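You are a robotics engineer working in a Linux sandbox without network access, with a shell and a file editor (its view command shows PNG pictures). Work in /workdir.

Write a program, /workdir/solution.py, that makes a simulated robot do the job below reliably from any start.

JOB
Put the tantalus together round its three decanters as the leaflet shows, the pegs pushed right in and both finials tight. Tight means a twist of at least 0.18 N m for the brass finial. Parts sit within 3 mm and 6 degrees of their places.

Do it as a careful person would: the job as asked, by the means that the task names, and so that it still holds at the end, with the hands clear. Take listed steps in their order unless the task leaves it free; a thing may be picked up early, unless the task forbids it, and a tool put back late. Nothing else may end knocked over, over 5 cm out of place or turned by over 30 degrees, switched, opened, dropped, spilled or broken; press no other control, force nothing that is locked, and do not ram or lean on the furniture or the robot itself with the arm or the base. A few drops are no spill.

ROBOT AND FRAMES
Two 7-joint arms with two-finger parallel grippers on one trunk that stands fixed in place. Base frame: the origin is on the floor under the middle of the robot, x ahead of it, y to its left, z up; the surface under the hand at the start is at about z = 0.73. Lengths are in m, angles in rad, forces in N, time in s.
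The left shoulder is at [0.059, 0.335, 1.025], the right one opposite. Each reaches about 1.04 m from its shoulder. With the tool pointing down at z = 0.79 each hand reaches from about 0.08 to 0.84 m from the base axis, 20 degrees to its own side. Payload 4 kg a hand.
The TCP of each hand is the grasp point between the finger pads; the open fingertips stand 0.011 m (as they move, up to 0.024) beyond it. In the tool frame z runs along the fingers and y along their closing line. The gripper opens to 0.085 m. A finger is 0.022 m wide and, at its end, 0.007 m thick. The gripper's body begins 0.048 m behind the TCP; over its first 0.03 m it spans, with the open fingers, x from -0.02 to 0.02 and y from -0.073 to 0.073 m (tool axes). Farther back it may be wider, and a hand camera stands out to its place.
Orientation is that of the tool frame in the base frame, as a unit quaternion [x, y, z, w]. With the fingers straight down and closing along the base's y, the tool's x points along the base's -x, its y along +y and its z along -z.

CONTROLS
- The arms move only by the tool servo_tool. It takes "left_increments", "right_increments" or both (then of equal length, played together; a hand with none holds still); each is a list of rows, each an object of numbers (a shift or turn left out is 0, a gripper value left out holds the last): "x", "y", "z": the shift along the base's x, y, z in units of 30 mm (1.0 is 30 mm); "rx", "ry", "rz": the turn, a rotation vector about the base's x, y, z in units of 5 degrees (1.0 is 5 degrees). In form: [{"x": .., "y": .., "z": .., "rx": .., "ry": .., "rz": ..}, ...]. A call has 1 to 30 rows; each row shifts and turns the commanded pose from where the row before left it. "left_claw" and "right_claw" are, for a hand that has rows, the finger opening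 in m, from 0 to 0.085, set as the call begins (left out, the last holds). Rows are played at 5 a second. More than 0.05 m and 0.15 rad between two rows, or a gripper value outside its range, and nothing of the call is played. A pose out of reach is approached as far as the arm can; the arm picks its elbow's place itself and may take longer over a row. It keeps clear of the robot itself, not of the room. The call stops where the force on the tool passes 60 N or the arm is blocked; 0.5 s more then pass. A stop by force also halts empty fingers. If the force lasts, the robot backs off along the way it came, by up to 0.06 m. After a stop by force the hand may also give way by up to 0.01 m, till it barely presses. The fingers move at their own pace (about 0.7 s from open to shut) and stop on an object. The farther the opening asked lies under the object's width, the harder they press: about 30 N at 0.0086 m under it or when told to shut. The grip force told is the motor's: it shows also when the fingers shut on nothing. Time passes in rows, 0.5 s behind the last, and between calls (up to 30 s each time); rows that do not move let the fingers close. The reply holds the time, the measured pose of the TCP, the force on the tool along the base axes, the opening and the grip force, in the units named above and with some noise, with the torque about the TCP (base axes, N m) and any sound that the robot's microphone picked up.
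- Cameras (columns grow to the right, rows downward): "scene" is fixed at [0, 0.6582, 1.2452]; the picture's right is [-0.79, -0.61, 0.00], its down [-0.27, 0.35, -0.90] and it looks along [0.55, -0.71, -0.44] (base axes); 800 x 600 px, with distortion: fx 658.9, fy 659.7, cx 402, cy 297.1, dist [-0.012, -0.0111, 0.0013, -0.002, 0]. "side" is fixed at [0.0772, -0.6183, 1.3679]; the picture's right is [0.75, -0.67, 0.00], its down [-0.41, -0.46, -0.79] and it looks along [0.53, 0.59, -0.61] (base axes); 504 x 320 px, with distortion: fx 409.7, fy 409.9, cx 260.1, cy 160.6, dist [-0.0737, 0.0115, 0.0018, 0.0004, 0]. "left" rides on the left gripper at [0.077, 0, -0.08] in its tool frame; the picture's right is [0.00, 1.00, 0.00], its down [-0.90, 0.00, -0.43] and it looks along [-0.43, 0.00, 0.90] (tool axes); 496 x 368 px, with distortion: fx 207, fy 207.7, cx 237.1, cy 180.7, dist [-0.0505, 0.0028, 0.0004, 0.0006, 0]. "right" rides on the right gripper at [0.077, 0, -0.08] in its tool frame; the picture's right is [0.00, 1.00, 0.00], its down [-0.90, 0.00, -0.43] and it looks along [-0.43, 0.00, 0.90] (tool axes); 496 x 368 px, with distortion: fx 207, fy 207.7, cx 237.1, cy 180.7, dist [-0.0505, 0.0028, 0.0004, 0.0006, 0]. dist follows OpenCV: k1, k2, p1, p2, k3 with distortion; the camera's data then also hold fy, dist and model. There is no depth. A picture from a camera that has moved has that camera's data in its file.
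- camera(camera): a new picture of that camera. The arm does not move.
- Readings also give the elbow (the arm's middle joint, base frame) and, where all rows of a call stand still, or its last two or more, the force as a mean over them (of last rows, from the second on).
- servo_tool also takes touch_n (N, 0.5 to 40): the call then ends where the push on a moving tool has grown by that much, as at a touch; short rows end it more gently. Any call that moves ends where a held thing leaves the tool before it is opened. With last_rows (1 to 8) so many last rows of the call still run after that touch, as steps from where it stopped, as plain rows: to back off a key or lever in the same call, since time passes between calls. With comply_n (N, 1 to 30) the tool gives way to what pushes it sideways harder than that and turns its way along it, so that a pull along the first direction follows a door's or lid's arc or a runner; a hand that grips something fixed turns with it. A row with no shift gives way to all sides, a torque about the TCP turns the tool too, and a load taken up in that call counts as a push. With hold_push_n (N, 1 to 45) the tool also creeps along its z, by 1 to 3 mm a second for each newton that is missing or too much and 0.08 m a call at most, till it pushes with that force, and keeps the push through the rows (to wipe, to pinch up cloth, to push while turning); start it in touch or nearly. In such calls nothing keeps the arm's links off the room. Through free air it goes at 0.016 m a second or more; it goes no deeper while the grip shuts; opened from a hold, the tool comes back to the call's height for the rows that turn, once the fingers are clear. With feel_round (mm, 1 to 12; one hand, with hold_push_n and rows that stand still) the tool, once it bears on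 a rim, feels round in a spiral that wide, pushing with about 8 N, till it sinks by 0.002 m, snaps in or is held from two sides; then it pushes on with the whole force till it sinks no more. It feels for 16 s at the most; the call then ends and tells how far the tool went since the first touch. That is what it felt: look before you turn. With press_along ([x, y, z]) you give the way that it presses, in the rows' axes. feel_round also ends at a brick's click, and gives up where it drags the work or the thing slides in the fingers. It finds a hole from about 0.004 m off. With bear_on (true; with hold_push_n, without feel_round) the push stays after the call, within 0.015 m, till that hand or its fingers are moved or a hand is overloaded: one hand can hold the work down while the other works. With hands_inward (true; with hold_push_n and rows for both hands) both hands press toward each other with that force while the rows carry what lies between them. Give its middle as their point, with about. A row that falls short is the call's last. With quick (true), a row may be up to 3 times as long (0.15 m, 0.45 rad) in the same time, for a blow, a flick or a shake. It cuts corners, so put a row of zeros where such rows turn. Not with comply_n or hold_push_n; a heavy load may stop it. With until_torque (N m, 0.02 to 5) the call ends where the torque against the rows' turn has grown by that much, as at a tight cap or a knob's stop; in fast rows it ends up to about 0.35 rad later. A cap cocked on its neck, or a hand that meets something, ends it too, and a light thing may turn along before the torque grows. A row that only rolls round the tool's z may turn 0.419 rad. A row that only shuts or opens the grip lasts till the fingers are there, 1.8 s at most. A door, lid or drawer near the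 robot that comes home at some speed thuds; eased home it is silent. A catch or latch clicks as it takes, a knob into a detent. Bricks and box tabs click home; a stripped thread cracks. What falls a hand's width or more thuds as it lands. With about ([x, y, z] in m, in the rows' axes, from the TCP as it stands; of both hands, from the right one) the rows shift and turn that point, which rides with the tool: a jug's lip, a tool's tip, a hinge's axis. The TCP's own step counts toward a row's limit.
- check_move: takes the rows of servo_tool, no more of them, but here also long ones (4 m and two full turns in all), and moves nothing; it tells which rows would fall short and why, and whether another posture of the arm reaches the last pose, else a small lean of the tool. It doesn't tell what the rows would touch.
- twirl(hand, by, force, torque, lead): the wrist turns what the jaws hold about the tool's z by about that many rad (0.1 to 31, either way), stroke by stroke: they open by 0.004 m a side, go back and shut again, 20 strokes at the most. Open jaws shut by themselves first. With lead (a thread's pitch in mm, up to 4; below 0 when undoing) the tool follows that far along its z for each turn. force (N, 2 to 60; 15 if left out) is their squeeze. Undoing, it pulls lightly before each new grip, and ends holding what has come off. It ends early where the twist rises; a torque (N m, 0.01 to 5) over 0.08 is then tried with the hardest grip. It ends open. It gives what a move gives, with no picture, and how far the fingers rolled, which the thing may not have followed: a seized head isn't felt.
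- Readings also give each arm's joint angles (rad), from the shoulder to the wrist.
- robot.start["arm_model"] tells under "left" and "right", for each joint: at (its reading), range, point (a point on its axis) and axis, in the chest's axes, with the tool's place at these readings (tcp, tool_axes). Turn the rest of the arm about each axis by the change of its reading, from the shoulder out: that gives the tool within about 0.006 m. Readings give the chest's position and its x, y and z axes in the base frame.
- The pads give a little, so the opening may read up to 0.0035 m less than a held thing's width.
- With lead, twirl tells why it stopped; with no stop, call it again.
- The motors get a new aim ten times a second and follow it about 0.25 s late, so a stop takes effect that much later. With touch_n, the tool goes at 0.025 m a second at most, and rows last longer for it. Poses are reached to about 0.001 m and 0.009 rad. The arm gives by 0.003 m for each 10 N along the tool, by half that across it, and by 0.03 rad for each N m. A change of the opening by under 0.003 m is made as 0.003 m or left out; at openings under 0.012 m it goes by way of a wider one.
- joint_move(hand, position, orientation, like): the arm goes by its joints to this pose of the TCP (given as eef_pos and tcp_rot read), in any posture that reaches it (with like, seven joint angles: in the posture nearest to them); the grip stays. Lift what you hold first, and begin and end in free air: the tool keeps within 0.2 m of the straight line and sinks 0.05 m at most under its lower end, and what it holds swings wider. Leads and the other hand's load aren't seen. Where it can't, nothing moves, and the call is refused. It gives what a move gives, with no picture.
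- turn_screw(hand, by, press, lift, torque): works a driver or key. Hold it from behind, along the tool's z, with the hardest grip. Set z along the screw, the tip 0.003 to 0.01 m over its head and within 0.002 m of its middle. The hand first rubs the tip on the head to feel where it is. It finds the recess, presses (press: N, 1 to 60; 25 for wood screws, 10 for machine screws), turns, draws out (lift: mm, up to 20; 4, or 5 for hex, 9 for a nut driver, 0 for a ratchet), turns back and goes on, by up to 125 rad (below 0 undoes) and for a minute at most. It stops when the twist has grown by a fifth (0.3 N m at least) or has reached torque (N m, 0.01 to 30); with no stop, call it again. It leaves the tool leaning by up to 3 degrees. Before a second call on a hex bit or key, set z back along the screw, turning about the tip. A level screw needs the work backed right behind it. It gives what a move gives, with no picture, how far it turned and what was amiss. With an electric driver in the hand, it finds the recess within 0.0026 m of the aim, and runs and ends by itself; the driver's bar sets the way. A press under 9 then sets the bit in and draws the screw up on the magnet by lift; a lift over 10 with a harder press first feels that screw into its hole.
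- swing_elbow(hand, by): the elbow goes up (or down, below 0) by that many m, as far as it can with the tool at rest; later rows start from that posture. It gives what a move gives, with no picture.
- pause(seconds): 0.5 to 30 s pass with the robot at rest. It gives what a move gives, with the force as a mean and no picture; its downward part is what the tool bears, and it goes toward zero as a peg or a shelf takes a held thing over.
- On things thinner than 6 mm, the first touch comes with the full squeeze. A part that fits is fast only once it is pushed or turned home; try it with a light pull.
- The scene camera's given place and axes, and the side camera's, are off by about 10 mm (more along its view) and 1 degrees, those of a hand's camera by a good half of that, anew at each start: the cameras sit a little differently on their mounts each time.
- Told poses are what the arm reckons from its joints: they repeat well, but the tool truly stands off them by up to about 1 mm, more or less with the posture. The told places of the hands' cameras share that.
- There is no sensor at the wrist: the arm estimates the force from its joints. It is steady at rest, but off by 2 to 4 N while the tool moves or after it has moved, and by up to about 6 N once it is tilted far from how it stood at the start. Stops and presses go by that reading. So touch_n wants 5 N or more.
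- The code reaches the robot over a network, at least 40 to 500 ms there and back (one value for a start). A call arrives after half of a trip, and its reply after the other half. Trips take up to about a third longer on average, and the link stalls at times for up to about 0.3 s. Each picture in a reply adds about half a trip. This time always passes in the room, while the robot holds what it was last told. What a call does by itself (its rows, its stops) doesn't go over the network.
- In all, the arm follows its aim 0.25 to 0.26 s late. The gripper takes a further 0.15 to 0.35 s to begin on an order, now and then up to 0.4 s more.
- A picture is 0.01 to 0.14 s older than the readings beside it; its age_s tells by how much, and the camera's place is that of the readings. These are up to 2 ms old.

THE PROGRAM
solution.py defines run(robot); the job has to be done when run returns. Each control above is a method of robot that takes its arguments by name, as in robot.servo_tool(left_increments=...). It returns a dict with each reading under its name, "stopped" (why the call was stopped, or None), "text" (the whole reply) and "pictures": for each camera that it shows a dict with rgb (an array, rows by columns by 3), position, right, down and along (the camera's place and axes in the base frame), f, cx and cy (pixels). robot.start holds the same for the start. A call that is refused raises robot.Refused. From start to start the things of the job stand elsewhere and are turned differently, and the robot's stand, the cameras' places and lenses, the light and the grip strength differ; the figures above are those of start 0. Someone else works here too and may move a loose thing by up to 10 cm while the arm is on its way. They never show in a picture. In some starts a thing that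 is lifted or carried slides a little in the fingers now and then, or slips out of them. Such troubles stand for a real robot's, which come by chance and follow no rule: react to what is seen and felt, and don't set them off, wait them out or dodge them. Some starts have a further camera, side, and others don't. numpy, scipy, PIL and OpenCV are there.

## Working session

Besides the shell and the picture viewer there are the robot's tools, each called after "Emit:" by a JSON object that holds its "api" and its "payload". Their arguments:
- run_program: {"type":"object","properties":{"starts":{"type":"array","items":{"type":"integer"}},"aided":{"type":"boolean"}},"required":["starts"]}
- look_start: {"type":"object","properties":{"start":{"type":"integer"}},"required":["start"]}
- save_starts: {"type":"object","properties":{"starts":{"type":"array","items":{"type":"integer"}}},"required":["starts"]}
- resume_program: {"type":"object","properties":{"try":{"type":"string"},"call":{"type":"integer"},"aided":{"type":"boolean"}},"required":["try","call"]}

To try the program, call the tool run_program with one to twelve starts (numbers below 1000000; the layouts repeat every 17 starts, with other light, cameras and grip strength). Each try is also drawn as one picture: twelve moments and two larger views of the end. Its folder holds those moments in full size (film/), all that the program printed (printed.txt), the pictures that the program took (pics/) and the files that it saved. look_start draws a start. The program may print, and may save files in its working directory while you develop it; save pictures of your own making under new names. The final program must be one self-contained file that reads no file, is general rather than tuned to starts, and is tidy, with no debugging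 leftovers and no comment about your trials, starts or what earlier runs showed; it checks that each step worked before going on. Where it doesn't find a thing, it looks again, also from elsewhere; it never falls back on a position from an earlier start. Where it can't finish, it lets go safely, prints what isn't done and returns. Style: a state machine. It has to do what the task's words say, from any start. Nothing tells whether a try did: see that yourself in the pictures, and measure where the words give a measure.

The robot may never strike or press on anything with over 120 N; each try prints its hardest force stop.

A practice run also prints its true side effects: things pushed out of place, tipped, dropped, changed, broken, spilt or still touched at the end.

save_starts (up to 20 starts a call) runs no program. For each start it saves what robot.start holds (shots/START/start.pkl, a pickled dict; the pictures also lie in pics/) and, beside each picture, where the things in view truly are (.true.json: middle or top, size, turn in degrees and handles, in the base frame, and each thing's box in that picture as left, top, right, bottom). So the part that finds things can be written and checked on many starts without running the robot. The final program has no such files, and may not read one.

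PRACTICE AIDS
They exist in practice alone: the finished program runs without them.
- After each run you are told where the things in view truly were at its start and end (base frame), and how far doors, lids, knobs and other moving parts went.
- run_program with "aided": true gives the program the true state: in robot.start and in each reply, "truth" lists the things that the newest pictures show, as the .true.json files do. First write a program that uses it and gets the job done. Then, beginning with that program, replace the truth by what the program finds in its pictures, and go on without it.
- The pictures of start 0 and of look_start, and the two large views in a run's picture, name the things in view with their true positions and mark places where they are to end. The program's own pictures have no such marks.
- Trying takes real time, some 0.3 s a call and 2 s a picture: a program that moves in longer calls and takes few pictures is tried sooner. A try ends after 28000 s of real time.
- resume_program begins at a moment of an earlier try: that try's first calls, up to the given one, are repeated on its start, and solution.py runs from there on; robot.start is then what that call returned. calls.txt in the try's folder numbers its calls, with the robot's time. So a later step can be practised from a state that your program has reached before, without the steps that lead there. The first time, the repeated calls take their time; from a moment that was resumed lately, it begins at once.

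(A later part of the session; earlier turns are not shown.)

Emit:
{"api": "run_program", "payload": {"starts": [22,28,29,37,19,21,26,31,32], "aided": true}}

```text
start 22: the program ran to its end; ended at 2128 s after 1084 calls; force stops 0; side effects: none; picture: runs/024_start22/film.png
truly, at the start (base frame, m): tantalus plinth middle [0.664, -0.071, 0.747], turned -90.0 degrees; green decanter middle [0.715, 0.146, 0.797], turned 8.0 degrees; green stopper middle [0.542, 0.039, 0.756], turned -131.0 degrees; red decanter middle [0.599, 0.237, 0.797], turned 122.0 degrees; red stopper middle [0.589, 0.137, 0.756], turned 46.0 degrees; blue decanter middle [0.775, 0.23, 0.797], turned 95.0 degrees; blue stopper middle [0.476, 0.032, 0.756], turned 112.0 degrees; locking bar middle [0.78, -0.089, 0.759], turned -87.0 degrees; end post middle [0.715, -0.282, 0.753], turned 96.0 degrees; brass peg middle [0.535, -0.032, 0.746], turned 90.0 degrees; end post middle [0.675, -0.376, 0.753], turned 95.0 degrees; brass peg middle [0.535, -0.088, 0.746], turned 90.0 degrees; brass finial middle [0.481, -0.182, 0.743], turned 59.0 degrees; brass finial middle [0.533, -0.351, 0.743], turned -12.0 degrees
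truly, at the end (base frame, m): tantalus plinth middle [0.625, -0.09, 0.747], turned -91.0 degrees; green decanter middle [0.626, -0.018, 0.817], turned 7.0 degrees; green stopper middle [0.627, -0.018, 0.893], turned -131.0 degrees; red decanter middle [0.624, -0.09, 0.817], turned 104.0 degrees; red stopper middle [0.624, -0.09, 0.893], turned 60.0 degrees; blue decanter middle [0.623, -0.161, 0.817], turned 95.0 degrees; blue stopper middle [0.623, -0.161, 0.893], turned 112.0 degrees; locking bar middle [0.625, -0.09, 0.952], turned -91.0 degrees; end post middle [0.623, -0.217, 0.842], turned 89.0 degrees; brass peg middle [0.606, 0.039, 0.749], turned 89.0 degrees; end post middle [0.626, 0.038, 0.842], turned 88.0 degrees; brass peg middle [0.603, -0.217, 0.749], turned 89.0 degrees; brass finial middle [0.626, 0.038, 0.95], turned 39.0 degrees; brass finial middle [0.623, -0.217, 0.95], turned -32.0 degrees
survey: not found: peg, peg
The tantalus is together.
time 2128 calls 1084 cpu 109 mem 213

start 28: the program ran to its end; ended at 2233 s after 949 calls; force stops 0; side effects: none; picture: runs/024_start28/film.png
truly, at the start (base frame, m): tantalus plinth middle [0.636, -0.066, 0.747], turned -95.0 degrees; green decanter middle [0.802, 0.151, 0.797], turned 108.0 degrees; green stopper middle [0.764, 0.253, 0.756], turned 169.0 degrees; red decanter middle [0.587, 0.178, 0.797], turned 83.0 degrees; red stopper middle [0.467, -0.163, 0.756], turned 118.0 degrees; blue decanter middle [0.682, 0.153, 0.797], turned -54.0 degrees; blue stopper middle [0.539, 0.256, 0.756], turned -82.0 degrees; locking bar middle [0.762, -0.063, 0.759], turned -93.0 degrees; end post middle [0.641, -0.279, 0.753], turned 87.0 degrees; brass peg middle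 [0.485, -0.032, 0.746], turned 90.0 degrees; end post middle [0.654, -0.371, 0.753], turned 66.0 degrees; brass peg middle [0.485, -0.088, 0.746], turned 90.0 degrees; brass finial middle [0.465, -0.236, 0.743], turned 37.0 degrees; brass finial middle [0.509, -0.381, 0.743], turned -65.0 degrees; tantalus leaflet middle [0.922, -0.187, 0.863], turned -90.0 degrees
truly, at the end (base frame, m): tantalus plinth middle [0.598, -0.085, 0.747], turned -91.0 degrees; green decanter middle [0.6, -0.014, 0.817], turned 105.0 degrees; green stopper middle [0.6, -0.014, 0.893], turned 166.0 degrees; red decanter middle [0.598, -0.086, 0.817], turned 83.0 degrees; red stopper middle [0.598, -0.086, 0.893], turned 119.0 degrees; blue decanter middle [0.599, -0.158, 0.817], turned -53.0 degrees; blue stopper middle [0.599, -0.158, 0.893], turned -81.0 degrees; locking bar middle [0.599, -0.086, 0.952], turned -91.0 degrees; end post middle [0.6, 0.043, 0.842], turned 89.0 degrees; brass peg middle [0.58, 0.043, 0.749], turned 90.0 degrees; end post middle [0.597, -0.213, 0.842], turned 88.0 degrees; brass peg middle [0.577, -0.213, 0.749], turned 89.0 degrees; brass finial middle [0.6, 0.043, 0.95], turned 18.0 degrees; brass finial middle [0.597, -0.213, 0.95], turned -83.0 degrees; top end middle [0.603, 0.715, 0.752], turned -90.0 degrees
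The tantalus is together.
time 2233 calls 949 cpu 96 mem 228

start 29: the program ran to its end; ended at 2053 s after 1079 calls; force stops 0; side effects: none; picture: runs/024_start29/film.png
truly, at the start (base frame, m): tantalus plinth middle [0.493, -0.076, 0.747], turned -86.0 degrees; green decanter middle [0.636, 0.141, 0.797], turned -142.0 degrees; green stopper middle [0.299, -0.232, 0.756], turned -119.0 degrees; red decanter middle [0.401, 0.139, 0.797], turned 143.0 degrees; red stopper middle [0.394, 0.0, 0.756], turned -23.0 degrees; blue decanter middle [0.49, 0.169, 0.797], turned 94.0 degrees; blue stopper middle [0.269, 0.053, 0.756], turned -100.0 degrees; locking bar middle [0.593, -0.11, 0.759], turned -90.0 degrees; end post middle [0.495, -0.328, 0.753], turned 100.0 degrees; brass peg middle [0.335, -0.082, 0.746], turned 90.0 degrees; end post middle [0.492, -0.423, 0.753], turned 72.0 degrees; brass peg middle [0.335, -0.138, 0.746], turned 90.0 degrees; brass finial middle [0.365, -0.213, 0.743], turned 98.0 degrees; brass finial middle [0.303, -0.455, 0.743], turned 99.0 degrees; tantalus leaflet middle [0.769, -0.169, 0.863], turned -80.0 degrees
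truly, at the end (base frame, m): tantalus plinth middle [0.507, -0.079, 0.747], turned -95.0 degrees; green decanter middle [0.512, -0.007, 0.817], turned -146.0 degrees; green stopper middle [0.512, -0.007, 0.893], turned -125.0 degrees; red decanter middle [0.508, -0.079, 0.817], turned 137.0 degrees; red stopper middle [0.508, -0.079, 0.893], turned -27.0 degrees; blue decanter middle [0.502, -0.15, 0.817], turned 89.0 degrees; blue stopper middle [0.502, -0.151, 0.893], turned -30.0 degrees; locking bar middle [0.508, -0.079, 0.952], turned -95.0 degrees; end post middle [0.517, 0.049, 0.842], turned 84.0 degrees; brass peg middle [0.498, 0.051, 0.749], turned 84.0 degrees; end post middle [0.497, -0.206, 0.843], turned 84.0 degrees; brass peg middle [0.477, -0.204, 0.749], turned 85.0 degrees; brass finial middle [0.517, 0.049, 0.95], turned 76.0 degrees; brass finial middle [0.497, -0.205, 0.95], turned 97.0 degrees; top end middle [0.453, 0.665, 0.752], turned -90.0 degrees
pegs: the peg slipped out of the fingers
The tantalus is together.
time 2053 calls 1079 cpu 102 mem 242

start 37: the program ran to its end; ended at 2057 s after 1368 calls; force stops 0; side effects: tan stopper green on the floor; picture: runs/024_start37/film.png
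truly, at the start (base frame, m): tantalus plinth middle [0.525, -0.08, 0.747], turned -92.0 degrees; green decanter middle [0.731, 0.13, 0.797], turned 108.0 degrees; green stopper middle [0.308, 0.171, 0.756], turned -114.0 degrees; red decanter middle [0.459, 0.15, 0.797], turned 112.0 degrees; red stopper middle [0.573, 0.235, 0.756], turned 173.0 degrees; blue decanter middle [0.63, 0.147, 0.797], turned 25.0 degrees; blue stopper middle [0.51, 0.266, 0.756], turned -32.0 degrees; locking bar middle [0.677, -0.079, 0.759], turned -83.0 degrees; end post middle [0.576, -0.278, 0.753], turned 95.0 degrees; brass peg middle [0.385, -0.032, 0.746], turned 90.0 degrees; end post middle [0.5, -0.379, 0.753], turned 94.0 degrees; brass peg middle [0.385, -0.088, 0.746], turned 90.0 degrees; brass finial middle [0.356, -0.248, 0.743], turned 165.0 degrees; brass finial middle [0.426, -0.285, 0.743], turned 67.0 degrees
truly, at the end (base frame, m): tantalus plinth middle [0.538, -0.083, 0.747], turned -99.0 degrees; green decanter middle [0.55, -0.011, 0.817], turned -152.0 degrees; green stopper middle [0.201, 0.579, 0.013], turned -144.0 degrees; red decanter middle [0.539, -0.083, 0.817], turned 118.0 degrees; red stopper middle [0.539, -0.083, 0.893], turned -178.0 degrees; blue decanter middle [0.525, -0.154, 0.817], turned 31.0 degrees; blue stopper middle [0.526, -0.154, 0.893], turned -31.0 degrees; locking bar middle [0.461, -0.63, 0.759], turned -90.0 degrees; end post middle [0.559, 0.043, 0.842], turned 81.0 degrees; brass peg middle [0.539, 0.047, 0.749], turned 80.0 degrees; end post middle [0.517, -0.209, 0.842], turned 81.0 degrees; brass peg middle [0.498, -0.206, 0.749], turned 80.0 degrees; brass finial middle [0.356, -0.248, 0.743], turned 165.0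 degrees; brass finial middle [0.426, -0.285, 0.743], turned 67.0 degrees; top end middle [0.503, 0.715, 0.752], turned -90.0 degrees
stoppers: the green stopper slipped out of the fingers
stoppers: the hands don't get at the green stopper
stoppers: the hands don't get at the green stopper
stoppers: the hands don't get at the green stopper
stoppers: the hands don't get at the green stopper
stoppers: the hands don't get at the green stopper
stoppers: the hands don't get at the green stopper
stoppers: the hands don't get at the green stopper
stoppers: the hands don't get at the green stopper
stoppers: the hands don't get at the green stopper
stoppers: the hands don't get at the green stopper
Not done: 1 of the stoppers, 1 of the bar, 2 of the finials
time 2057 calls 1368 cpu 148 mem 220

start 19: the program ran to its end; ended at 2378 s after 1290 calls; force stops 0; side effects: none; picture: runs/024_start19/film.png
truly, at the start (base frame, m): tantalus plinth middle [0.565, -0.16, 0.747], turned -89.0 degrees; green decanter middle [0.818, 0.119, 0.797], turned -86.0 degrees; green stopper middle [0.451, -0.256, 0.756], turned 5.0 degrees; red decanter middle [0.507, 0.079, 0.797], turned 80.0 degrees; red stopper middle [0.395, -0.078, 0.756], turned 0.0 degrees; blue decanter middle [0.659, 0.124, 0.797], turned -114.0 degrees; blue stopper middle [0.595, 0.05, 0.756], turned -176.0 degrees; locking bar middle [0.698, -0.117, 0.759], turned 77.0 degrees; end post middle [0.512, -0.355, 0.753], turned 88.0 degrees; brass peg middle [0.435, -0.132, 0.746], turned 90.0 degrees; end post middle [0.527, -0.461, 0.753], turned 110.0 degrees; brass peg middle [0.435, -0.188, 0.746], turned 90.0 degrees; brass finial middle [0.398, -0.266, 0.743], turned -108.0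 degrees; brass finial middle [0.359, -0.398, 0.743], turned 140.0 degrees
truly, at the end (base frame, m): tantalus plinth middle [0.582, -0.149, 0.747], turned -97.0 degrees; green decanter middle [0.818, 0.119, 0.797], turned -86.0 degrees; green stopper middle [0.656, -0.435, 0.756], turned 7.0 degrees; red decanter middle [0.445, -0.435, 0.797], turned 82.0 degrees; red stopper middle [0.395, -0.078, 0.756], turned 0.0 degrees; blue decanter middle [0.659, 0.124, 0.797], turned -114.0 degrees; blue stopper middle [0.595, 0.05, 0.756], turned -176.0 degrees; locking bar middle [0.475, -0.705, 0.759], turned 60.0 degrees; end post middle [0.598, -0.023, 0.842], turned 83.0 degrees; brass peg middle [0.746, 0.016, 0.736], turned 122.0 degrees; end post middle [0.567, -0.276, 0.842], turned 83.0 degrees; brass peg middle [0.579, -0.02, 0.749], turned 83.0 degrees; brass finial middle [0.535, 0.12, 0.743], turned -121.0 degrees; brass finial middle [0.359, -0.398, 0.743], turned 140.0 degrees; top end middle [0.553, 0.615, 0.752], turned -90.0 degrees
posts: the post is not where it was
pegs: the peg is not seen in its place
pegs: the hands don't get at the peg
pegs: the hands don't get at the peg
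pegs: the hands don't get at the peg
pegs: the hands don't get at the peg
pegs: the hands don't get at the peg
pegs: the hands don't get at the peg
pegs: the hands don't get at the peg
pegs: the hands don't get at the peg
pegs: the hands don't get at the peg
pegs: the hands don't get at the peg
Not done: 1 of the pegs, 3 of the decanters, 3 of the stoppers, 1 of the bar, 2 of the finials
time 2378 calls 1290 cpu 363 mem 231

start 21: the program ran to its end; ended at 2660 s after 1305 calls; force stops 0; side effects: none; picture: runs/024_start21/film.png
truly, at the start (base frame, m): tantalus plinth middle [0.695, -0.033, 0.747], turned -92.0 degrees; green decanter middle [0.84, 0.194, 0.797], turned -107.0 degrees; green stopper middle [0.611, 0.195, 0.756], turned 36.0 degrees; red decanter middle [0.694, 0.196, 0.797], turned -116.0 degrees; red stopper middle [0.555, -0.102, 0.756], turned -47.0 degrees; blue decanter middle [0.715, 0.291, 0.797], turned 98.0 degrees; blue stopper middle [0.473, 0.292, 0.756], turned -85.0 degrees; locking bar middle [0.8, -0.03, 0.759], turned -91.0 degrees; end post middle [0.624, -0.241, 0.753], turned 93.0 degrees; brass peg middle [0.535, 0.018, 0.746], turned 90.0 degrees; end post middle [0.699, -0.338, 0.753], turned 77.0 degrees; brass peg middle [0.535, -0.038, 0.746], turned 90.0 degrees; brass finial middle [0.477, -0.174, 0.743], turned 116.0 degrees; brass finial middle [0.536, -0.34, 0.743], turned -31.0 degrees
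truly, at the end (base frame, m): tantalus plinth middle [0.624, -0.04, 0.747], turned -87.0 degrees; green decanter middle [0.62, 0.033, 0.817], turned -89.0 degrees; green stopper middle [0.62, 0.032, 0.893], turned 48.0 degrees; red decanter middle [0.625, -0.041, 0.817], turned -112.0 degrees; red stopper middle [0.556, -0.231, 0.743], turned -6.0 degrees; blue decanter middle [0.628, -0.113, 0.817], turned 106.0 degrees; blue stopper middle [0.628, -0.113, 0.893], turned 26.0 degrees; locking bar middle [0.612, -0.555, 0.759], turned -60.0 degrees; end post middle [0.618, 0.088, 0.842], turned 93.0 degrees; brass peg middle [0.598, 0.087, 0.749], turned 93.0 degrees; end post middle [0.631, -0.168, 0.842], turned 93.0 degrees; brass peg middle [0.611, -0.169, 0.749], turned 93.0 degrees; brass finial middle [0.642, -0.3, 0.743], turned 117.0 degrees; brass finial middle [0.536, -0.34, 0.743], turned -31.0 degrees
posts: the post slipped out of the fingers
stoppers: the hands don't get at the red stopper
stoppers: the hands don't get at the red stopper
stoppers: the hands don't get at the red stopper
stoppers: the hands don't get at the red stopper
stoppers: the hands don't get at the red stopper
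stoppers: the hands don't get at the red stopper
stoppers: the hands don't get at the red stopper
stoppers: the hands don't get at the red stopper
stoppers: the hands don't get at the red stopper
stoppers: the hands don't get at the red stopper
stoppers: the hands don't get at the red stopper
Not done: 1 of the stoppers, 1 of the bar, 2 of the finials
time 2660 calls 1305 cpu 193 mem 232

start 26: the program ran to its end; ended at 2412 s after 1382 calls; force stops 0; side effects: none; picture: runs/024_start26/film.png
truly, at the start (base frame, m): tantalus plinth middle [0.538, -0.01, 0.747], turned -90.0 degrees; green decanter middle [0.714, 0.243, 0.797], turned -171.0 degrees; green stopper middle [0.416, 0.09, 0.756], turned 40.0 degrees; red decanter middle [0.59, 0.303, 0.797], turned -100.0 degrees; red stopper middle [0.443, 0.173, 0.756], turned -148.0 degrees; blue decanter middle [0.561, 0.212, 0.797], turned 22.0 degrees; blue stopper middle [0.441, 0.263, 0.756], turned -29.0 degrees; locking bar middle [0.65, -0.002, 0.759], turned -89.0 degrees; end post middle [0.532, -0.21, 0.753], turned 90.0 degrees; brass peg middle [0.385, 0.018, 0.746], turned 90.0 degrees; end post middle [0.551, -0.306, 0.753], turned 76.0 degrees; brass peg middle [0.385, -0.038, 0.746], turned 90.0 degrees; brass finial middle [0.355, -0.118, 0.743], turned 67.0 degrees; brass finial middle [0.412, -0.327, 0.743], turned 119.0 degrees; tantalus leaflet middle [0.836, -0.049, 0.863], turned -81.0 degrees
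truly, at the end (base frame, m): tantalus plinth middle [0.519, 0.025, 0.747], turned -93.0 degrees; green decanter middle [0.386, -0.42, 0.797], turned -175.0 degrees; green stopper middle [0.371, -0.256, 0.756], turned 38.0 degrees; red decanter middle [0.59, 0.303, 0.797], turned -100.0 degrees; red stopper middle [0.474, -0.258, 0.743], turned 171.0 degrees; blue decanter middle [0.552, -0.331, 0.797], turned 22.0 degrees; blue stopper middle [0.441, 0.263, 0.756], turned -29.0 degrees; locking bar middle [0.49, -0.525, 0.759], turned -90.0 degrees; end post middle [0.526, 0.152, 0.842], turned 87.0 degrees; brass peg middle [0.506, 0.153, 0.749], turned 87.0 degrees; end post middle [0.512, -0.103, 0.842], turned 86.0 degrees; brass peg middle [0.44, -0.098, 0.746], turned -1.0 degrees; brass finial middle [0.626, -0.255, 0.743], turned 63.0 degrees; brass finial middle [0.412, -0.327, 0.743], turned 119.0 degrees; top end middle [0.503, 0.765, 0.752], turned -90.0 degrees
pegs: the red stopper is not where it was
pegs: the other hand does not get behind the plinth
pegs: the peg sits awry in the fingers
pegs: the peg slipped out of the fingers
pegs: the peg is not seen in its place
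pegs: the left hand met something on its way to the peg
pegs: the left hand met something on its way to the peg
pegs: the peg is not seen in its place
pegs: the left hand met something on its way to the peg
pegs: the peg is not seen in its place
pegs: the left hand met something on its way to the peg
Not done: 1 of the pegs, 3 of the decanters, 3 of the stoppers, 1 of the bar, 2 of the finials
time 2412 calls 1382 cpu 150 mem 220

start 31: the program ran to its end; ended at 2149 s after 1111 calls; force stops 0; side effects: none; picture: runs/024_start31/film.png
truly, at the start (base frame, m): tantalus plinth middle [0.568, 0.032, 0.747], turned -90.0 degrees; green decanter middle [0.656, 0.328, 0.797], turned 51.0 degrees; green stopper middle [0.422, 0.109, 0.756], turned 30.0 degrees; red decanter middle [0.474, 0.252, 0.797], turned -118.0 degrees; red stopper middle [0.44, 0.177, 0.756], turned -4.0 degrees; blue decanter middle [0.529, 0.354, 0.797], turned -37.0 degrees; blue stopper middle [0.554, 0.267, 0.756], turned -116.0 degrees; locking bar middle [0.663, 0.102, 0.759], turned 94.0 degrees; end post middle [0.529, -0.163, 0.753], turned 95.0 degrees; brass peg middle [0.385, 0.068, 0.746], turned 90.0 degrees; end post middle [0.617, -0.245, 0.753], turned 100.0 degrees; brass peg middle [0.385, 0.012, 0.746], turned 90.0 degrees; brass finial middle [0.391, -0.08, 0.743], turned 101.0 degrees; brass finial middle [0.433, -0.243, 0.743], turned 109.0 degrees
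truly, at the end (base frame, m): tantalus plinth middle [0.577, 0.06, 0.747], turned -86.0 degrees; green decanter middle [0.574, 0.132, 0.817], turned 144.0 degrees; green stopper middle [0.574, 0.132, 0.893], turned 34.0 degrees; red decanter middle [0.577, 0.061, 0.817], turned -115.0 degrees; red stopper middle [0.577, 0.061, 0.893], turned 1.0 degrees; blue decanter middle [0.583, -0.012, 0.817], turned -33.0 degrees; blue stopper middle [0.584, -0.013, 0.893], turned -111.0 degrees; locking bar middle [0.577, 0.06, 0.952], turned -86.0 degrees; end post middle [0.586, -0.068, 0.842], turned 93.0 degrees; brass peg middle [0.549, 0.186, 0.749], turned 93.0 degrees; end post middle [0.568, 0.188, 0.842], turned 93.0 degrees; brass peg middle [0.566, -0.069, 0.749], turned 94.0 degrees; brass finial middle [0.568, 0.188, 0.95], turned 89.0 degrees; brass finial middle [0.586, -0.068, 0.95], turned 96.0 degrees
posts: the post is not where it was
posts: the hands don't get at the post
The tantalus is together.
time 2149 calls 1111 cpu 141 mem 234

start 32: the program ran to its end; ended at 2090 s after 1008 calls; force stops 0; side effects: none; picture: runs/024_start32/film.png
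truly, at the start (base frame, m): tantalus plinth middle [0.597, -0.144, 0.747], turned -92.0 degrees; green decanter middle [0.782, 0.098, 0.797], turned -168.0 degrees; green stopper middle [0.613, 0.087, 0.756], turned 59.0 degrees; red decanter middle [0.493, 0.061, 0.797], turned 91.0 degrees; red stopper middle [0.469, 0.158, 0.756], turned 43.0 degrees; blue decanter middle [0.691, 0.122, 0.797], turned 114.0 degrees; blue stopper middle [0.572, 0.15, 0.756], turned 78.0 degrees; locking bar middle [0.713, -0.175, 0.759], turned -91.0 degrees; end post middle [0.578, -0.377, 0.753], turned 81.0 degrees; brass peg middle [0.435, -0.132, 0.746], turned 90.0 degrees; end post middle [0.677, -0.483, 0.753], turned 114.0 degrees; brass peg middle [0.435, -0.188, 0.746], turned 90.0 degrees; brass finial middle [0.413, -0.249, 0.743], turned 71.0 degrees; brass finial middle [0.485, -0.275, 0.743], turned 16.0 degrees
truly, at the end (base frame, m): tantalus plinth middle [0.586, -0.143, 0.747], turned -101.0 degrees; green decanter middle [0.599, -0.073, 0.817], turned -117.0 degrees; green stopper middle [0.6, -0.073, 0.893], turned 65.0 degrees; red decanter middle [0.587, -0.144, 0.817], turned 79.0 degrees; red stopper middle [0.588, -0.144, 0.893], turned 45.0 degrees; blue decanter middle [0.574, -0.214, 0.817], turned 114.0 degrees; blue stopper middle [0.574, -0.214, 0.893], turned 83.0 degrees; locking bar middle [0.587, -0.144, 0.952], turned -101.0 degrees; end post middle [0.61, -0.017, 0.842], turned 78.0 degrees; brass peg middle [0.59, -0.014, 0.749], turned 79.0 degrees; end post middle [0.563, -0.269, 0.842], turned 78.0 degrees; brass peg middle [0.543, -0.265, 0.749], turned 79.0 degrees; brass finial middle [0.61, -0.017, 0.95], turned 13.0 degrees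; brass finial middle [0.563, -0.269, 0.95], turned -13.0 degrees; top end middle [0.553, 0.615, 0.752], turned -90.0 degrees
pegs: the peg slipped out of the fingers
The tantalus is together.
time 2090 calls 1008 cpu 108 mem 242
```

```bash
cd /workdir; cat dev/ctx.sh; cd dev; W=170 bash ctx.sh 024_start37 'slipped' 22 25
```

```text
#!/bin/bash
# ctx.sh run pattern before after [maxmatches]
grep -v "^      [a-z]" /workdir/runs/$1/log.txt | grep -m ${5:-1} -B $3 -A $4 -- "$2" | sed 's/  */ /g; s/\[ /[/g; s/ \]/]/g' | cut -c1-${W:-165}
 604 900 fit green decanter q 1.36 x2 d [-0.4 -0.2 0. 0. 0. -0.] err [-0.7 0.6 -0.] tilt 0/0
 610 908 -> w 28.7 F [0.1 -0.1 -3.]
 612 915 go l [549 -14 912 0 15 261] n4 7s twist 290/304 bend 1.49 q [0.951, 0.944, 0.597, 0.915, -0.229, 1.484, -1.92]
 612 915 insert 
 612 915 line_up 
 613 915 fit green decanter held q 1.00 x1 d [0. 0. 0. 0. 0. 0.] err [0.2 -0.2 0.3] tilt 0/0
 621 925 lower F [0.5 0.4 -2.4]
 624 930 -> [0.3 0. 1. 0.1 0.1 0.] F [1. 1.1 -1.1]
 625 930 fit green decanter held q 1.00 x1 d [0. 0. 0. 0. 0. 0.] err [-0. 0.2 -0.2] tilt 0/0
 628 934 measure 
 628 934 fit green decanter q 0.81 x1 d [1.1 0.2 -0.1 0.3 -0.5 -0.] err [0.7 -0.2 -0.1] tilt 1/0
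 628 934 -> out -0.1
 628 934 DECANTERS cpu 90
 628 934 STOPPERS cpu 90
 629 935 SWING left [0.94, 0.95, 0.59, 0.8, -0.22, 1.59, -1.94] -> [0.93, 0.94, 0.56, 0.81, -0.2, 1.58, -1.96] elbow [0.269, 0.058, 1.269] None
 631 942 go l [430 469 1050 0 0 80] n3 6s twist 53/60 bend 1.32 q [0.005, 0.222, 0.464, 1.611, -0.101, 1.332, 2.222]
 632 942 take green stopper right [307. 172. 778. 0. 0. 195.] -> [551. -10. 915. 0. 0. 231.] 
 634 947 go r [306 172 833 0 0 195] n2 5s twist 136/131 bend 0.98 q [1.182, 0.791, 0.127, 1.384, -0.112, 0.97, -0.766]
 635 947 fit green stopper q 0.82 x1 d [-0.2 -1.2 0. 0. 0. 0.] err [-1.1 -0.6 0.] tilt 0/0
 641 955 fit green stopper q 0.71 x2 d [0.1 -0.2 0. 0. 0. -0.] err [-1. -0.8 0.] tilt 0/0
 647 963 -> w 29.6 F [1.7 0.6 -2.9]
 649 965 STOPPED stopped in row 6 (right hand): the held thing left the tool; the commanded pose is now the measured one
 649 965 SETBACK the green stopper slipped out of the fingers
 649 965 RECOVER cpu 91
 650 967 SOUND thud, thud
 652 971 go r [429 -470 1049 0 0 280] n2 4s twist 296/300 bend 1.33 q [-0.635, 0.241, -0.349, 1.588, 0.087, 1.333, 2.018]
 652 971 REVIEW cpu 91
 652 971 SEEK cpu 91
 652 971 look_round 
 654 974 go l [347 85 910 0 0 30] n2 3s twist 71/71 bend 0.87 q [0.681, 0.333, -0.028, 1.939, 0.012, 0.871, 1.902]
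 657 976 go l [347 85 910 0 0 60] n2 2s twist 98/101 bend 0.88 q [0.759, 0.332, 0.072, 1.941, -0.033, 0.873, 1.424]
 660 980 go l [346 84 910 0 0 150] n2 4s twist 180/191 bend 0.87 q [1.033, 0.344, 0.426, 1.953, -0.182, 0.883, 0.007]
 663 984 go l [346 85 910 0 0 240] n2 4s twist 256/281 bend 0.86 q [1.33, 0.405, 0.843, 1.969, -0.382, 0.927, -1.333]
 664 984 -> 4 views
 664 984 SURVEY cpu 93
 665 987 SWING left [1.33, 0.4, 0.84, 1.97, -0.38, 0.93, -1.33] -> [1.22, 0.37, 0.68, 1.96, -0.3, 0.9, -1.42] elbow [0.12, 0.185, 1.415] None
 667 994 go l [406 223 1020 0 0 33] n2 7s twist 48/50 bend 1.21 q [0.403, 0.157, 0.131, 1.773, -0.03, 1.21, 2.304]
 670 996 go l [576 292 1020 0 0 43] n2 2s twist 41/47 bend 1.38 q [0.218, 0.518, 0.258, 1.257, -0.133, 1.381, 2.426]
 673 999 go l [454 452 1020 0 0 112] n2 3s twist 84/96 bend 1.25 q [0.133, 0.298, 0.588, 1.634, -0.175, 1.267, 1.667]
 675 1000 SWING left [0.13, 0.3, 0.59, 1.63, -0.18, 1.27, 1.67] -> [0.13, 0.3, 0.59, 1.63, -0.18, 1.27, 1.67] elbow [0.187, 0.32, 1.426] None
 677 1003 go l [505 123 1020 0 0 113] n2 3s twist 128/138 bend 1.34 q [0.707, 0.473, 0.447, 1.358, -0.204, 1.358, 0.909]
 680 1007 go l [454 252 1021 0 0 202] n2 4s twist 197/214 bend 1.24 q [0.852, 0.314, 0.885, 1.674, -0.255, 1.276, -0.305]
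 682 1008 SWING left [0.85, 0.31, 0.88, 1.67, -0.26, 1.28, -0.3] -> [0.68, 0.28, 0.64, 1.67, -0.18, 1.25, -0.39] elbow [0.156, 0.261, 1.429] None
 684 1012 go l [474 242 1020 0 0 283] n2 3s twist 277/295 bend 1.26 q [0.836, 0.382, 0.904, 1.602, -0.311, 1.312, -1.686]
 686 1013 SWING left [0.84, 0.38, 0.9, 1.6, -0.31, 1.31, -1.69] -> [0.73, 0.35, 0.74, 1.6, -0.24, 1.29, -1.76] elbow [0.175, 0.237, 1.419] None
 688 1020 go l [431 469 1050 0 0 80] n2 7s twist 56/60 bend 1.33 q [-0.157, 0.22, 0.257, 1.602, -0.054, 1.332, 2.168]
 690 1022 go r [405 -222 1020 0 0 327] n2 3s twist 302/309 bend 1.21 q [-0.244, 0.213, -0.656, 1.754, 0.138, 1.218, 2.124]
 692 1023 SWING right [-0.24, 0.21, -0.66, 1.75, 0.14, 1.22, 2.12] -> [-0.24, 0.21, -0.66, 1.75, 0.14, 1.22, 2.12] elbow [0.141, -0.357, 1.437] None
```

```bash
cd /workdir && cat src/e_plans.py src/d_paths.py
```

```text
# ---------------------------------------------------------------- grips and plans

HOVER, LIFT, SLACK = 55 * MM, 30 * MM * Z, 18 * MM

Hold = namedtuple("Hold", "pose width cost")
Goal = namedtuple("Goal", "pose way hands")
Leg = namedtuple("Leg", "hand hold width take leave stop")


def holds(shape, height, width, tilts, backs, rolls=(0,), spin=0, aside=0, cost=0):
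    """Tool poses in a part's frame for gripping it at a height on its axis, or aside (mm, degrees).

    The tool is tilted about the closing line, rolled across it, and kept back from the axis.
    The first of each list is the best.
    """
    found = []
    for tilt, back, roll in itertools.product({*tilts, *np.negative(tilts)}, backs,
                                              {*rolls, *np.negative(rolls)}):
        pose = (shift((aside * MM, 0, height * MM)) @ turn(Z * spin * DEG) @ turn(X * roll * DEG)
                @ turn(Y * tilt * DEG) @ DOWN @ shift(-Z * back * MM))
        if gaps(hand_spheres(width * MM + SLACK), pose, [Part("held", shape, pose=UPRIGHT)]) > 2 * MM:
            awkward = abs(abs(tilt) - tilts[0]) / 70 + abs(back - backs[0]) / 10 + abs(roll) / 60
            found.append(Hold(pose, width * MM, cost + awkward))
    return found


HOLDS = {
    POST: (holds(POST, 106, 26, (65, 57, 48, 75, 90, 105), (10,), spin=90)
           + holds(POST, 106, 46, (65, 57, 75, 90), (10, 18), cost=0.5)),
    PEG: (holds(PEG, 0, 15, (110,), (15,))
          + holds(PEG, 4, 15, (90, 100), (18, 19.5), cost=0.6)),
    DECANTER: (holds(DECANTER, 123, 29, range(0, 76, 15), (14,))
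               + holds(DECANTER, 55, 58, (60, 75, 90), (5,), cost=1.5)),
    STOPPER: (holds(STOPPER, 38, 29, range(0, 121, 15), (10, 14, 17))
              + holds(STOPPER, 5, 16, (115, 100, 130), (16,), cost=1.5)),
    BAR: (holds(BAR, 49.7, 12, (0, 20), (10, 19), (0, 15, 28, 40, 55, 75, 95))
          + [hold for aside in (0, 70, -70, 110, -110)
             for hold in holds(BAR, 6.75, 13.5, (0, 35), (14,), (90,), aside=aside, cost=abs(aside) / 50)]),
    FINIAL: holds(FINIAL, 11.3, 26, range(0, 136, 15), (15.7, 18, 20)),
}
MAKESHIFT_HOLDS = {
    POST: [hold for height in (50, 165) for width, spin in ((26, 90), (46, 0))
           for hold in holds(POST, height, width, (90, 60, 120), (16,), spin=spin, cost=2)],
    PEG: [hold for height, back in ((28, 19.5), (50, 21), (72, 22))
          for hold in (holds(PEG, height, 7, (93,), (back,), cost=2)
                       + holds(PEG, height, 7, (63, 123), (back + 3,), cost=2))],
    DECANTER: holds(DECANTER, 45, 58, (105, 120, 135), (8,), cost=2),
    STOPPER: (holds(STOPPER, 26, 52, (0, 20, 40), (14, 18), (90,), cost=2)
              + holds(STOPPER, 38, 29, (135, 150), (14,), cost=2)
              + holds(STOPPER, 36, 33, (90, 70, 110, 45, 135, 20, 160), (17,), (25, 50, 70), cost=3)),
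    BAR: [hold for aside in (-45, 45) for hold in holds(BAR, 28, 12, (90, 110, 130), (16,), (0,), 90, aside, 2)],
    FINIAL: holds(FINIAL, 12, 26, (90, 70, 110, 45, 135, 20, 160, 0, 180), (19,), (0, 25, 50, 70, 90), cost=2),
}


def rate(shape, options, pose, way, obstacles, least_gap=2.5 * MM):
    """The cost, by hand, hold and spin, of taking or leaving a part that comes or goes by a way."""
    costs = np.empty((len(HANDS), len(options), len(shape.spins)))
    tools = pose @ shape.spins @ np.array([hold.pose for hold in options])[:, None]
    widths = np.array([hold.width for hold in options])
    for (k, hand), width in itertools.product(enumerate(HANDS), set(widths)):
        alike = tools[widths == width]
        costs[k, widths == width] = effort(hand, alike, (way, -HOVER * alike[..., :3, 2]),
                                           hand_spheres(width + SLACK), obstacles, least_gap)
    return costs


def stops(world, part, keep_free):
    """Free places to put a part down at: for each its pose, its cost and the number of its rest."""
    clearance = world.clearance(world.around() + keep_free)
    spots = FLOOR[::3, ::3][clearance[::3, ::3] > 25 * MM]
    found = []
    for number, rest in enumerate(part.shape.rests[:2] if len(spots) else ()):
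        for heading in headings(part.shape, rest, 8 if number else 12):
            skin = apply(heading @ rest, part.shape.skin[::2])
            room = clearance[to_cells(spots[:, None] + skin)].min(1)
            for handy in grid((0.4, 0.55)[:1 + (part.shape.round and not number)], (0.3, 0, -0.3), [TABLE]):
                costs = norm(spots - handy, axis=1) + 3 * (1 - room.clip(max=0.06) / 0.06) ** 2
                k = costs.argmin()
                if room[k] > 15 * MM:
                    found.append((shift(spots[k]) @ heading @ rest, costs[k] + 0.5 * number, number))
    return found


def plan(world, part, goal, obstacles, keep_free, tool_states):
    """Yield first legs, the best first, of ways to bring a part to a goal.

    Without a goal any free place will do. The way may lead by stops on the table, where the
    part is turned over, gripped anew or left for the other hand. A hold costs more each time
    that it has been tried on the part, so that the plans don't go round in circles. Makeshift
    holds only serve to get a part out of a corner.
    """
    shape = part.shape
    options = HOLDS[shape] + (MAKESHIFT_HOLDS[shape] if part.snags else [])
    own = np.array([[hold.cost + 0.4 * part.tried[hand, h] for h, hold in enumerate(options)] for hand in HANDS])
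    first = rate(shape, options, part.pose, LIFT, obstacles, (0.5 if part.snags else 1.5) * MM) + own[..., None]
    poses, rates, to_go = [], [], []
    if goal:
        poses, rates, to_go = [goal.pose], [rate(shape, options, goal.pose, goal.way, obstacles)], [0]
        rates[0][[hand not in goal.hands for hand in HANDS]] = rates[0][:, len(HOLDS[shape]):] = np.inf
        if shape is FINIAL:
            rates[0][:, [hold.pose[2, 2] > -0.999 for hold in options]] = np.inf
    if np.isinf(first).all() or (goal and np.isinf(rates[0]).all()):
        return
    for by_stops in (False, True) if goal else (True,):
        if by_stops:
            for pose, cost, number in stops(world, part, [] if goal else keep_free):
                poses.append(pose)
                rates.append(rate(shape, options, shift(2 * MM * Z) @ pose, LIFT, obstacles) + cost / 2)
                to_go.append(np.inf if goal or number else cost / 2)
        if not poses:
            return
        best = np.array(rates).min(-1)
        links = 1 + (best[:, None] + best + own).min((-1, -2))
        for _ in range(3):
            to_go = list(np.minimum(to_go, (links + to_go).min(1)))
        totals = first.min(-1) + best + np.reshape(to_go, (-1, 1, 1))
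        legs = []
        for stop, k, h in zip(*np.unravel_index(np.argsort(totals, None)[:12], totals.shape)):
            takes, leaves = (pose @ shape.spins @ options[h].pose for pose in (part.pose, poses[stop]))
            a, b = to_states(HANDS[k], takes), to_states(HANDS[k], leaves)
            costs = (to_go[stop] + first[k, h][:, None] + rates[stop][k, h]
                     + 0.3 * stride(a - tool_states[k])[:, None] + 0.6 * stride(a[:, None] - b))
            for _ in range(3):
                i, j = np.unravel_index(costs.argmin(), costs.shape)
                if costs[i, j] < (20 if by_stops else 3):
                    legs.append((costs[i, j], Leg(HANDS[k], h, options[h].width, takes[i], leaves[j],
                                                  None if goal and not stop else poses[stop])))
                near = 2 if shape.round else 0
                costs[max(i - near, 0):i + near + 1] = costs[:, max(j - near, 0):j + near + 1] = np.inf
        yield from (leg for _, leg in sorted(legs, key=lambda entry: entry[0]))


# ---------------------------------------------------------------- the leaflet

class Slot:
    """A place on the plinth for one of some parts, and the slots of what bears it.

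    The part goes in along its axis by depth, and waits before that by lead farther out. A light
    touch leaves it short of home by short. All three count along the part's z. A part that
    stands out by more than within has met the rim; out is how far the one in the slot does.
    play is how far a part may be off to the side and still go in.
    """

    def __init__(self, parts, pose, depth, lead, short=0.0, within=13 * MM, hosts=(), play=MM):
        self.parts, self.pose, self.hosts, self.play = parts, pose, hosts, play
        self.depth, self.lead, self.short, self.within = depth, lead, short, within
        self.out, self.done = 0.0, False

    @property
    def part(self):
        return next((part for part in self.parts if part.slot is self), None)

    def place(self, plinth_pose):
        """The pose of a part that is home, given where the parts that bear it stand."""
        pose = plinth_pose @ self.pose
        if self.hosts:
            spots = np.array([apply(host.part.pose, Z * (self.pose[2, 3] + self.depth - host.pose[2, 3]))[0]
                              for host in self.hosts])
            pose[:2, 3] = spots.mean(0)[:2]
            if len(spots) == 2:
                across = spots[1] - spots[0]
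                pose[:3, :3] = turn(Z * np.arctan2(across[1], across[0]))[:3, :3]
        return pose

    def way_out(self, pose):
        """The shift from a part's pose at home to where it waits before going in."""
        return pose[..., :3, 2] * (self.depth + self.lead)


def leaflet(world):
    """The steps of the leaflet, each with the slots that it fills, from left to right."""
    ends, foot = (-POST_SPAN, POST_SPAN), PLINTH_TOP - TENON
    stud = STUD_TOP - POST_TOP
    posts = [Slot(world.posts, shift((x, 0, foot)), TENON, 12 * MM) for x in ends]
    pegs = [Slot(world.pegs, shift((x, -PLINTH_FRONT - PEG_HEAD, PEG_HEIGHT)) @ turn(-X * np.pi / 2),
                 PEG_HEAD - PEG_LENGTH, -8 * MM, -18 * MM, 60 * MM) for x in ends]
    decanters = [Slot([part], shift((k * POCKET_PITCH, 0, POCKET_FLOOR)), PLINTH_TOP - POCKET_FLOOR,
                      12 * MM, within=8 * MM, play=1.6 * MM) for part, k in zip(world.decanters, (-1, 0, 1))]
    stoppers = [Slot([part], host.pose @ shift(Z * (NECK_TOP - PLUG)), PLUG, 20 * MM, 13 * MM, 13 * MM,
                     [host], 1.4 * MM)
                for part, host in zip(world.stoppers, decanters)]
    bar = [Slot([world.bar], shift(Z * (foot + POST_TOP)), stud, 12 * MM, hosts=posts)]
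    finials = [Slot(world.finials, host.pose @ shift(Z * (POST_TOP + BAR_THICK)), stud - BAR_THICK,
                    30 * MM, 6.5 * MM, 9 * MM, [host], 0.7 * MM) for host in posts]
    return dict(posts=posts, pegs=pegs, decanters=decanters, stoppers=stoppers, bar=bar, finials=finials)


SHUT, ROUND_A_PEG = hand_spheres(0), np.vstack([hand_spheres(0), hand_spheres(15 * MM + SLACK)])
PUSHER = (turn(X * np.pi / 2) @ shift((0, -18.7 * MM, 17.3 * MM))
          @ turn(Z * np.pi / 2) @ turn(Y * -20 * DEG) @ DOWN)
WEB_GRIPS = np.array([shift((x, 0, 46.5 * MM)) @ turn(Z * way) @ DOWN
                      for x in (-POCKET_PITCH / 2, POCKET_PITCH / 2) for way in (np.pi / 2, -np.pi / 2)])
WEB, WORK_ROOM = 11.5 * MM, Shape(blocks=[((0, 0, 50), (380, 420, 100))])


def backstop_poses():
    """Poses of a shut hand that touches the plinth from behind, beside a post at x = 0."""
    plinth, post = Part("plinth", PLINTH, pose=UPRIGHT), Part("post", POST, pose=shift(Z * 7 * MM))
    back, aside, heading, half = grid((0, 5), (-35, -30, -25, 25, 30, 35), (83, 90, 97), (0, 180)).T * DEG
    tools = (turn(np.outer(back, -X)) @ turn(np.outer(aside, Y))
             @ turn(np.outer(heading + half, Z)) @ DOWN)
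    tools[:, :3, 3] = (0, PLINTH_FRONT + 20 * MM, 18 * MM) - 21 * MM * tools[:, :3, 2]
    tools[:, 1, 3] -= gaps(SHUT[SHUT[:, 2] > 5 * MM], tools, [plinth])
    return tools[(gaps(SHUT, tools, [plinth]) > -0.3 * MM) & (gaps(SHUT, tools, [post]) > 8 * MM)]


BACKSTOPS = backstop_poses()


def lane_costs(slot, plinth_poses, obstacles, least_gap=4 * MM):
    """For each hand, the cost of pushing a peg all the way into its slot."""
    poses = plinth_poses @ slot.pose
    return np.array([effort(hand, poses @ PUSHER, [slot.way_out(poses)], ROUND_A_PEG, obstacles, least_gap)
                     for hand in HANDS])


def teams(slot, plinth_pose, obstacles, least_gap=4 * MM):
    """Ways to push a peg, the best first: the cost, the pushing hand and the other's pose."""
    lanes = lane_costs(slot, plinth_pose[None], obstacles, least_gap)[:, 0]
    tools = plinth_pose @ shift(X * slot.pose[0, 3]) @ BACKSTOPS
    back, home = plinth_pose[:3, 1] * 10 * MM, plinth_pose @ slot.pose
    pushes = shift(np.outer((0, 1), slot.way_out(home))) @ home @ PUSHER
    found = []
    for pusher, backer, lane in zip(HANDS, HANDS[::-1], lanes):
        apart = norm(skeleton(backer, tools)[:, :, None] - np.vstack(skeleton(pusher, pushes)), axis=-1).min((1, 2))
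        costs = (lane + np.where(apart > 0.11, ramp(apart, 0.16, 0.11), np.inf)
                 + effort(backer, tools, [back, back - HOVER * tools[:, :3, 2]], SHUT, obstacles))
        found += [(cost, pusher, tool) for cost, tool in zip(costs, tools) if np.isfinite(cost)]
    return sorted(found, key=lambda entry: entry[0])


def work_pose(world, steps):
    """A pose of the plinth, near its present one, where the hands get at peg holes and studs."""
    moves = grid(np.arange(-0.09, 0.091, 0.01), np.arange(-0.12, 0.121, 0.006), np.arange(-12, 13, 4) * DEG)
    poses = turn(np.outer(moves[:, 2], Z)) @ world.plinth.pose
    poses[:, :3, 3] = world.plinth.pose[:3, 3] + moves * (1, 1, 0)
    far = norm(moves[:, :2], axis=1)
    costs = 10 * far + 60 * (far - 0.04).clip(0) + 2 * abs(moves[:, 2]) + 0.5 * (stride(moves) > MM)
    fixtures = [part for part in world.fixtures if part.sure]
    costs[gaps(PLINTH.spheres(), poses, fixtures) < 12 * MM] = np.inf
    costs[world.clearance([])[to_cells(apply(poses, PLINTH.skin))].min(1) == 0] += 3
    for peg, finial in zip(steps["pegs"], steps["finials"]):
        costs += lane_costs(peg, poses, fixtures).min(0) if not peg.done else 0
        tools = poses @ finial.pose @ shift(Z * 33 * MM) @ turn(np.outer((0, np.pi), Z))[:, None] @ DOWN
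        costs += np.min([effort(hand, tools, [HOVER * Z], SHUT, []) for hand in HANDS], axis=(0, 1))
    best, least = None, np.inf
    for k in np.argsort(costs)[:300]:
        if costs[k] >= least:
            break
        cost = costs[k]
        for peg in steps["pegs"]:
            team = teams(peg, poses[k], fixtures)[:1]
            cost += 0 if peg.done else team[0][0] - lane_costs(peg, poses[[k]], fixtures).min() if team else np.inf
        if cost < least:
            best, least = poses[k], cost
    if best is None:
        raise Setback("there is no place for the plinth where the hands get at it")
    return best


# ---------------------------------------------------------------- reach and paths

SHOULDERS = {hand: np.array([0.06, 0.335 * OUTWARD[hand], 1.025]) for hand in HANDS}
UPPER_ARM, FOREARM, WRIST = 0.4208, 0.3143, 0.3095
BERTH = 20 * MM


def reach(hand, tools):
    """For tool poses: the span from shoulder to wrist, and the forearm's direction with the elbow up."""
    span = tools[..., :3, 3] - WRIST * tools[..., :3, 2] - SHOULDERS[hand]
    length, along = norm(span, axis=-1, keepdims=True), unit(span)
    up = unit(Z - along * along[..., 2:])
    cos = np.clip((FOREARM ** 2 + length ** 2 - UPPER_ARM ** 2) / (2 * FOREARM * length), -1, 1)
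    return span, along * cos - up * np.sqrt(1 - cos ** 2)


def posture(hand, tools):
    """For tool poses: the wrist's distance and bearing from the shoulder, its bend and twist."""
    span, forearm = reach(hand, tools)
    x, y, z = np.einsum("...ij,...i->j...", tools[..., :3, :3], forearm)
    return (norm(span, axis=-1), np.arctan2(span[..., 1], span[..., 0]),
            np.arccos(z.clip(-1, 1)), np.arctan2(-y, -x) % (2 * np.pi))


def skeleton(hand, tools):
    """For each tool pose, points along the arm from its shoulder to the hand's body."""
    span, forearm = reach(hand, tools)
    joints = [0 * span, span - FOREARM * forearm, span, span + 0.6 * WRIST * tools[..., :3, 2]]
    return SHOULDERS[hand] + np.concatenate(
        [np.linspace(a, b, 10, axis=-2) for a, b in zip(joints, joints[1:])], -2)


def to_poses(states):
    """Tool poses for states: a place, a lean about two axes and a heading."""
    lean = states[..., 3:] * (1, 1, 0)
    return shift(states[..., :3]) @ turn(states[..., 5:] * Z) @ turn(lean) @ DOWN


def wound(angle, near):
    """An angle with the whole turns added that bring it nearest to another."""
    return angle + 2 * np.pi * np.round((near - angle) / (2 * np.pi))


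def to_states(hand, tools, twist=None):
    """The states of tool poses, with the heading wound as the wrist is, or would be."""
    up = -tools[..., :3, 2]
    lean = unit(np.cross(Z, up)) * np.arccos(up[..., 2:].clip(-1, 1))
    level = turn(-lean) @ tools @ DOWN
    _, bearing, _, likely = posture(hand, tools)
    heading = wound(np.arctan2(level[..., 1, 0], level[..., 0, 0]),
                    bearing + (likely if twist is None else twist))
    lean = np.einsum("...ij,...i->...j", level[..., :3, :3], lean)
    return np.concatenate([tools[..., :3, 3], lean[..., :2], heading[..., None]], -1)


def leeway(hand, states):
    """How well the arm reaches states: 1 is with ease, below 0 not at all."""
    length, bearing, bend, twist = posture(hand, to_poses(states))
    twist = wound(twist, states[..., 5] - bearing)
    return np.minimum(1, np.min([(0.728 - length) / 0.06, (length - 0.248) / 0.07,
                                 (1.98 - bend) / 0.2, (bend - 0.25) / 0.45,
                                 (168 * DEG - abs(twist - np.pi)) / (20 * DEG)], axis=0))


def headroom(spheres, tools):
    """For each tool pose, how far the spheres that it carries stay over the table."""
    return (tools[..., 2, :3] @ spheres[:, :3].T - spheres[:, 3]).min(-1) + tools[..., 2, 3] - TABLE


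def gaps(spheres, tools, obstacles):
    """For each tool pose the least gap, up to BERTH, between its spheres and the obstacles."""
    centres = apply(tools, spheres[:, :3]).reshape(-1, 3)
    radii = np.tile(spheres[:, 3], len(centres) // len(spheres))
    least = np.full(len(centres), BERTH)
    lows, highs = centres.T - radii - BERTH, centres.T + radii + BERTH
    for part in obstacles:
        skin = apply(part.pose, part.shape.skin)
        near = np.flatnonzero((lows[1] < skin[:, 1].max()) & (highs[1] > skin[:, 1].min())
                              & (lows[0] < skin[:, 0].max()) & (highs[0] > skin[:, 0].min())
                              & (lows[2] < skin[:, 2].max()))
        if len(near):
            gap = part.shape.distance(apply(inv(part.pose), centres[near])) - radii[near]
            least[near] = np.minimum(least[near], gap)
    return least.reshape(*tools.shape[:-2], len(spheres)).min(-1)


def effort(hand, tools, ways, spheres, obstacles, least_gap=2.5 * MM):
    """The cost of tool poses from which the tool is also to go by each of some shifts.

    It grows where the arm is stretched or the room is tight, and is endless where it can't be done.
    """
    ways = [np.broadcast_to(way, tools.shape[:-2] + (3,)) for way in ways]
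    states = to_states(hand, tools)
    ease = np.min([leeway(hand, states + np.concatenate([way, 0 * way], -1))
                   for way in (0 * ways[0], *ways)], axis=0)
    gap = np.where((ease > 0) & (headroom(spheres, tools) > 1.5 * MM), BERTH, -1)
    for way in (0 * ways[0], *ways, *(way / 2 for way in ways)):
        fine = gap > least_gap
        if fine.any():
            gap[fine] = np.minimum(gap[fine], gaps(spheres, shift(way[fine]) @ tools[fine], obstacles))
    return np.where(gap > least_gap, 1.5 * (1 - ease) ** 2 + 2 * (1 - gap / BERTH) ** 4, np.inf)


def waypoints(hand, start, goal):
    """States that a path between two states may go by."""
    places = [grid((0.3, 0.42, 0.54), np.arange(-0.45, 0.46, 0.15), (0.9, 1.0, 1.1))]
    for end in (start, goal, (start + goal) / 2):
        inward = unit((SHOULDERS[hand] - end[:3]) * (1, 1, 0))
        offsets = grid((0, 0.08, 0.18), (0, 0.03, 0.07, 0.12, 0.18, 0.25))
        places.append(end[:3] + offsets @ [inward, Z])
        places.append(end[:3] - np.outer((0.04, 0.1), to_poses(end)[:3, 2]))
    turns = [start[3:], goal[3:], start[3:] * Z, goal[3:] * Z, (start[3:] + goal[3:]) / 2]
    turns = np.array(turns)[np.unique(np.round(np.array(turns) * 8), axis=0, return_index=True)[1]]
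    return np.array([np.r_[place, way] for place in np.vstack(places) for way in turns])


def find_path(hand, start, goal, spheres, obstacles, bounds=None):
    """The states at the corners of a quick, clear path between two states, or None.

    The path gives things a wide berth, except in the lanes that lead from and to its ends.
    It has its corners within the bounds, which are the least and the greatest x and y.
    """
    ends = np.array([start, goal])
    least_leeway = min(leeway(hand, start) - 0.02, 0)

    def room(states):
        tools = to_poses(states)
        return np.minimum(gaps(spheres, tools, obstacles), headroom(spheres, tools))

    end_gaps = room(ends) - 1.5 * MM

    def allowed(states):
        away = stride(states[:, None] - ends)
        lane = np.maximum(end_gaps, BERTH / 2) + 0.2 * (away - 0.15).clip(0)
        wanted = np.minimum(end_gaps + 0.2 * away, lane).min(1).clip(max=BERTH)
        fine = leeway(hand, states) >= least_leeway
        if fine.any():
            fine[fine] = room(states[fine]) >= wanted[fine]
        return fine

    def joined(a, b):
        states = np.linspace(a, b, int(stride(b - a) / (12 * MM)) + 3)
        return allowed(states[2::5]).all() and allowed(states).all()

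    if joined(*ends):
        return ends
    if not allowed(ends[1:]).all():
        return None
    nodes = waypoints(hand, *ends)
    if bounds is not None:
        nodes[:, :2] = nodes[:, :2].clip(np.minimum(bounds[0], ends[:, :2].min(0) - BERTH),
                                         np.maximum(bounds[1], ends[:, :2].max(0) + BERTH))
    nodes = nodes[allowed(nodes)]
    for way in (1, -1) if end_gaps[0] <= end_gaps[1] else (-1, 1):
        path = link_up(np.vstack([ends[::way], nodes]), joined)
        if path is not None:
            return path[::way]
    return None


def link_up(nodes, joined):
    """A short chain of joined states from the first of some to the second, or None."""
    steps = nodes[:, None] - nodes
    costs = np.hypot(norm(steps[..., :3], axis=-1), 0.25 * norm(steps[..., 3:], axis=-1)) + 0.1
    np.fill_diagonal(costs, 0)
    spent, came_from = {0: 0.0}, {}
    offers = np.full(costs.shape, np.inf)
    offers[0, 2:] = costs[0, 2:] + 1.3 * costs[2:, 1]
    for _ in range(800):
        i, j = np.unravel_index(offers.argmin(), offers.shape)
        if np.isinf(offers[i, j]):
            break
        offers[i, j] = np.inf
        if joined(nodes[i], nodes[j]):
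            spent[j], came_from[j] = spent[i] + costs[i, j], i
            offers[j] = spent[j] + costs[j] + 1.3 * costs[:, 1]
            offers[:, list(spent)] = np.inf
            if j == 1:
                chain = [1]
                while chain[0]:
                    chain.insert(0, came_from[chain[0]])
                return nodes[chain]
    return None
```

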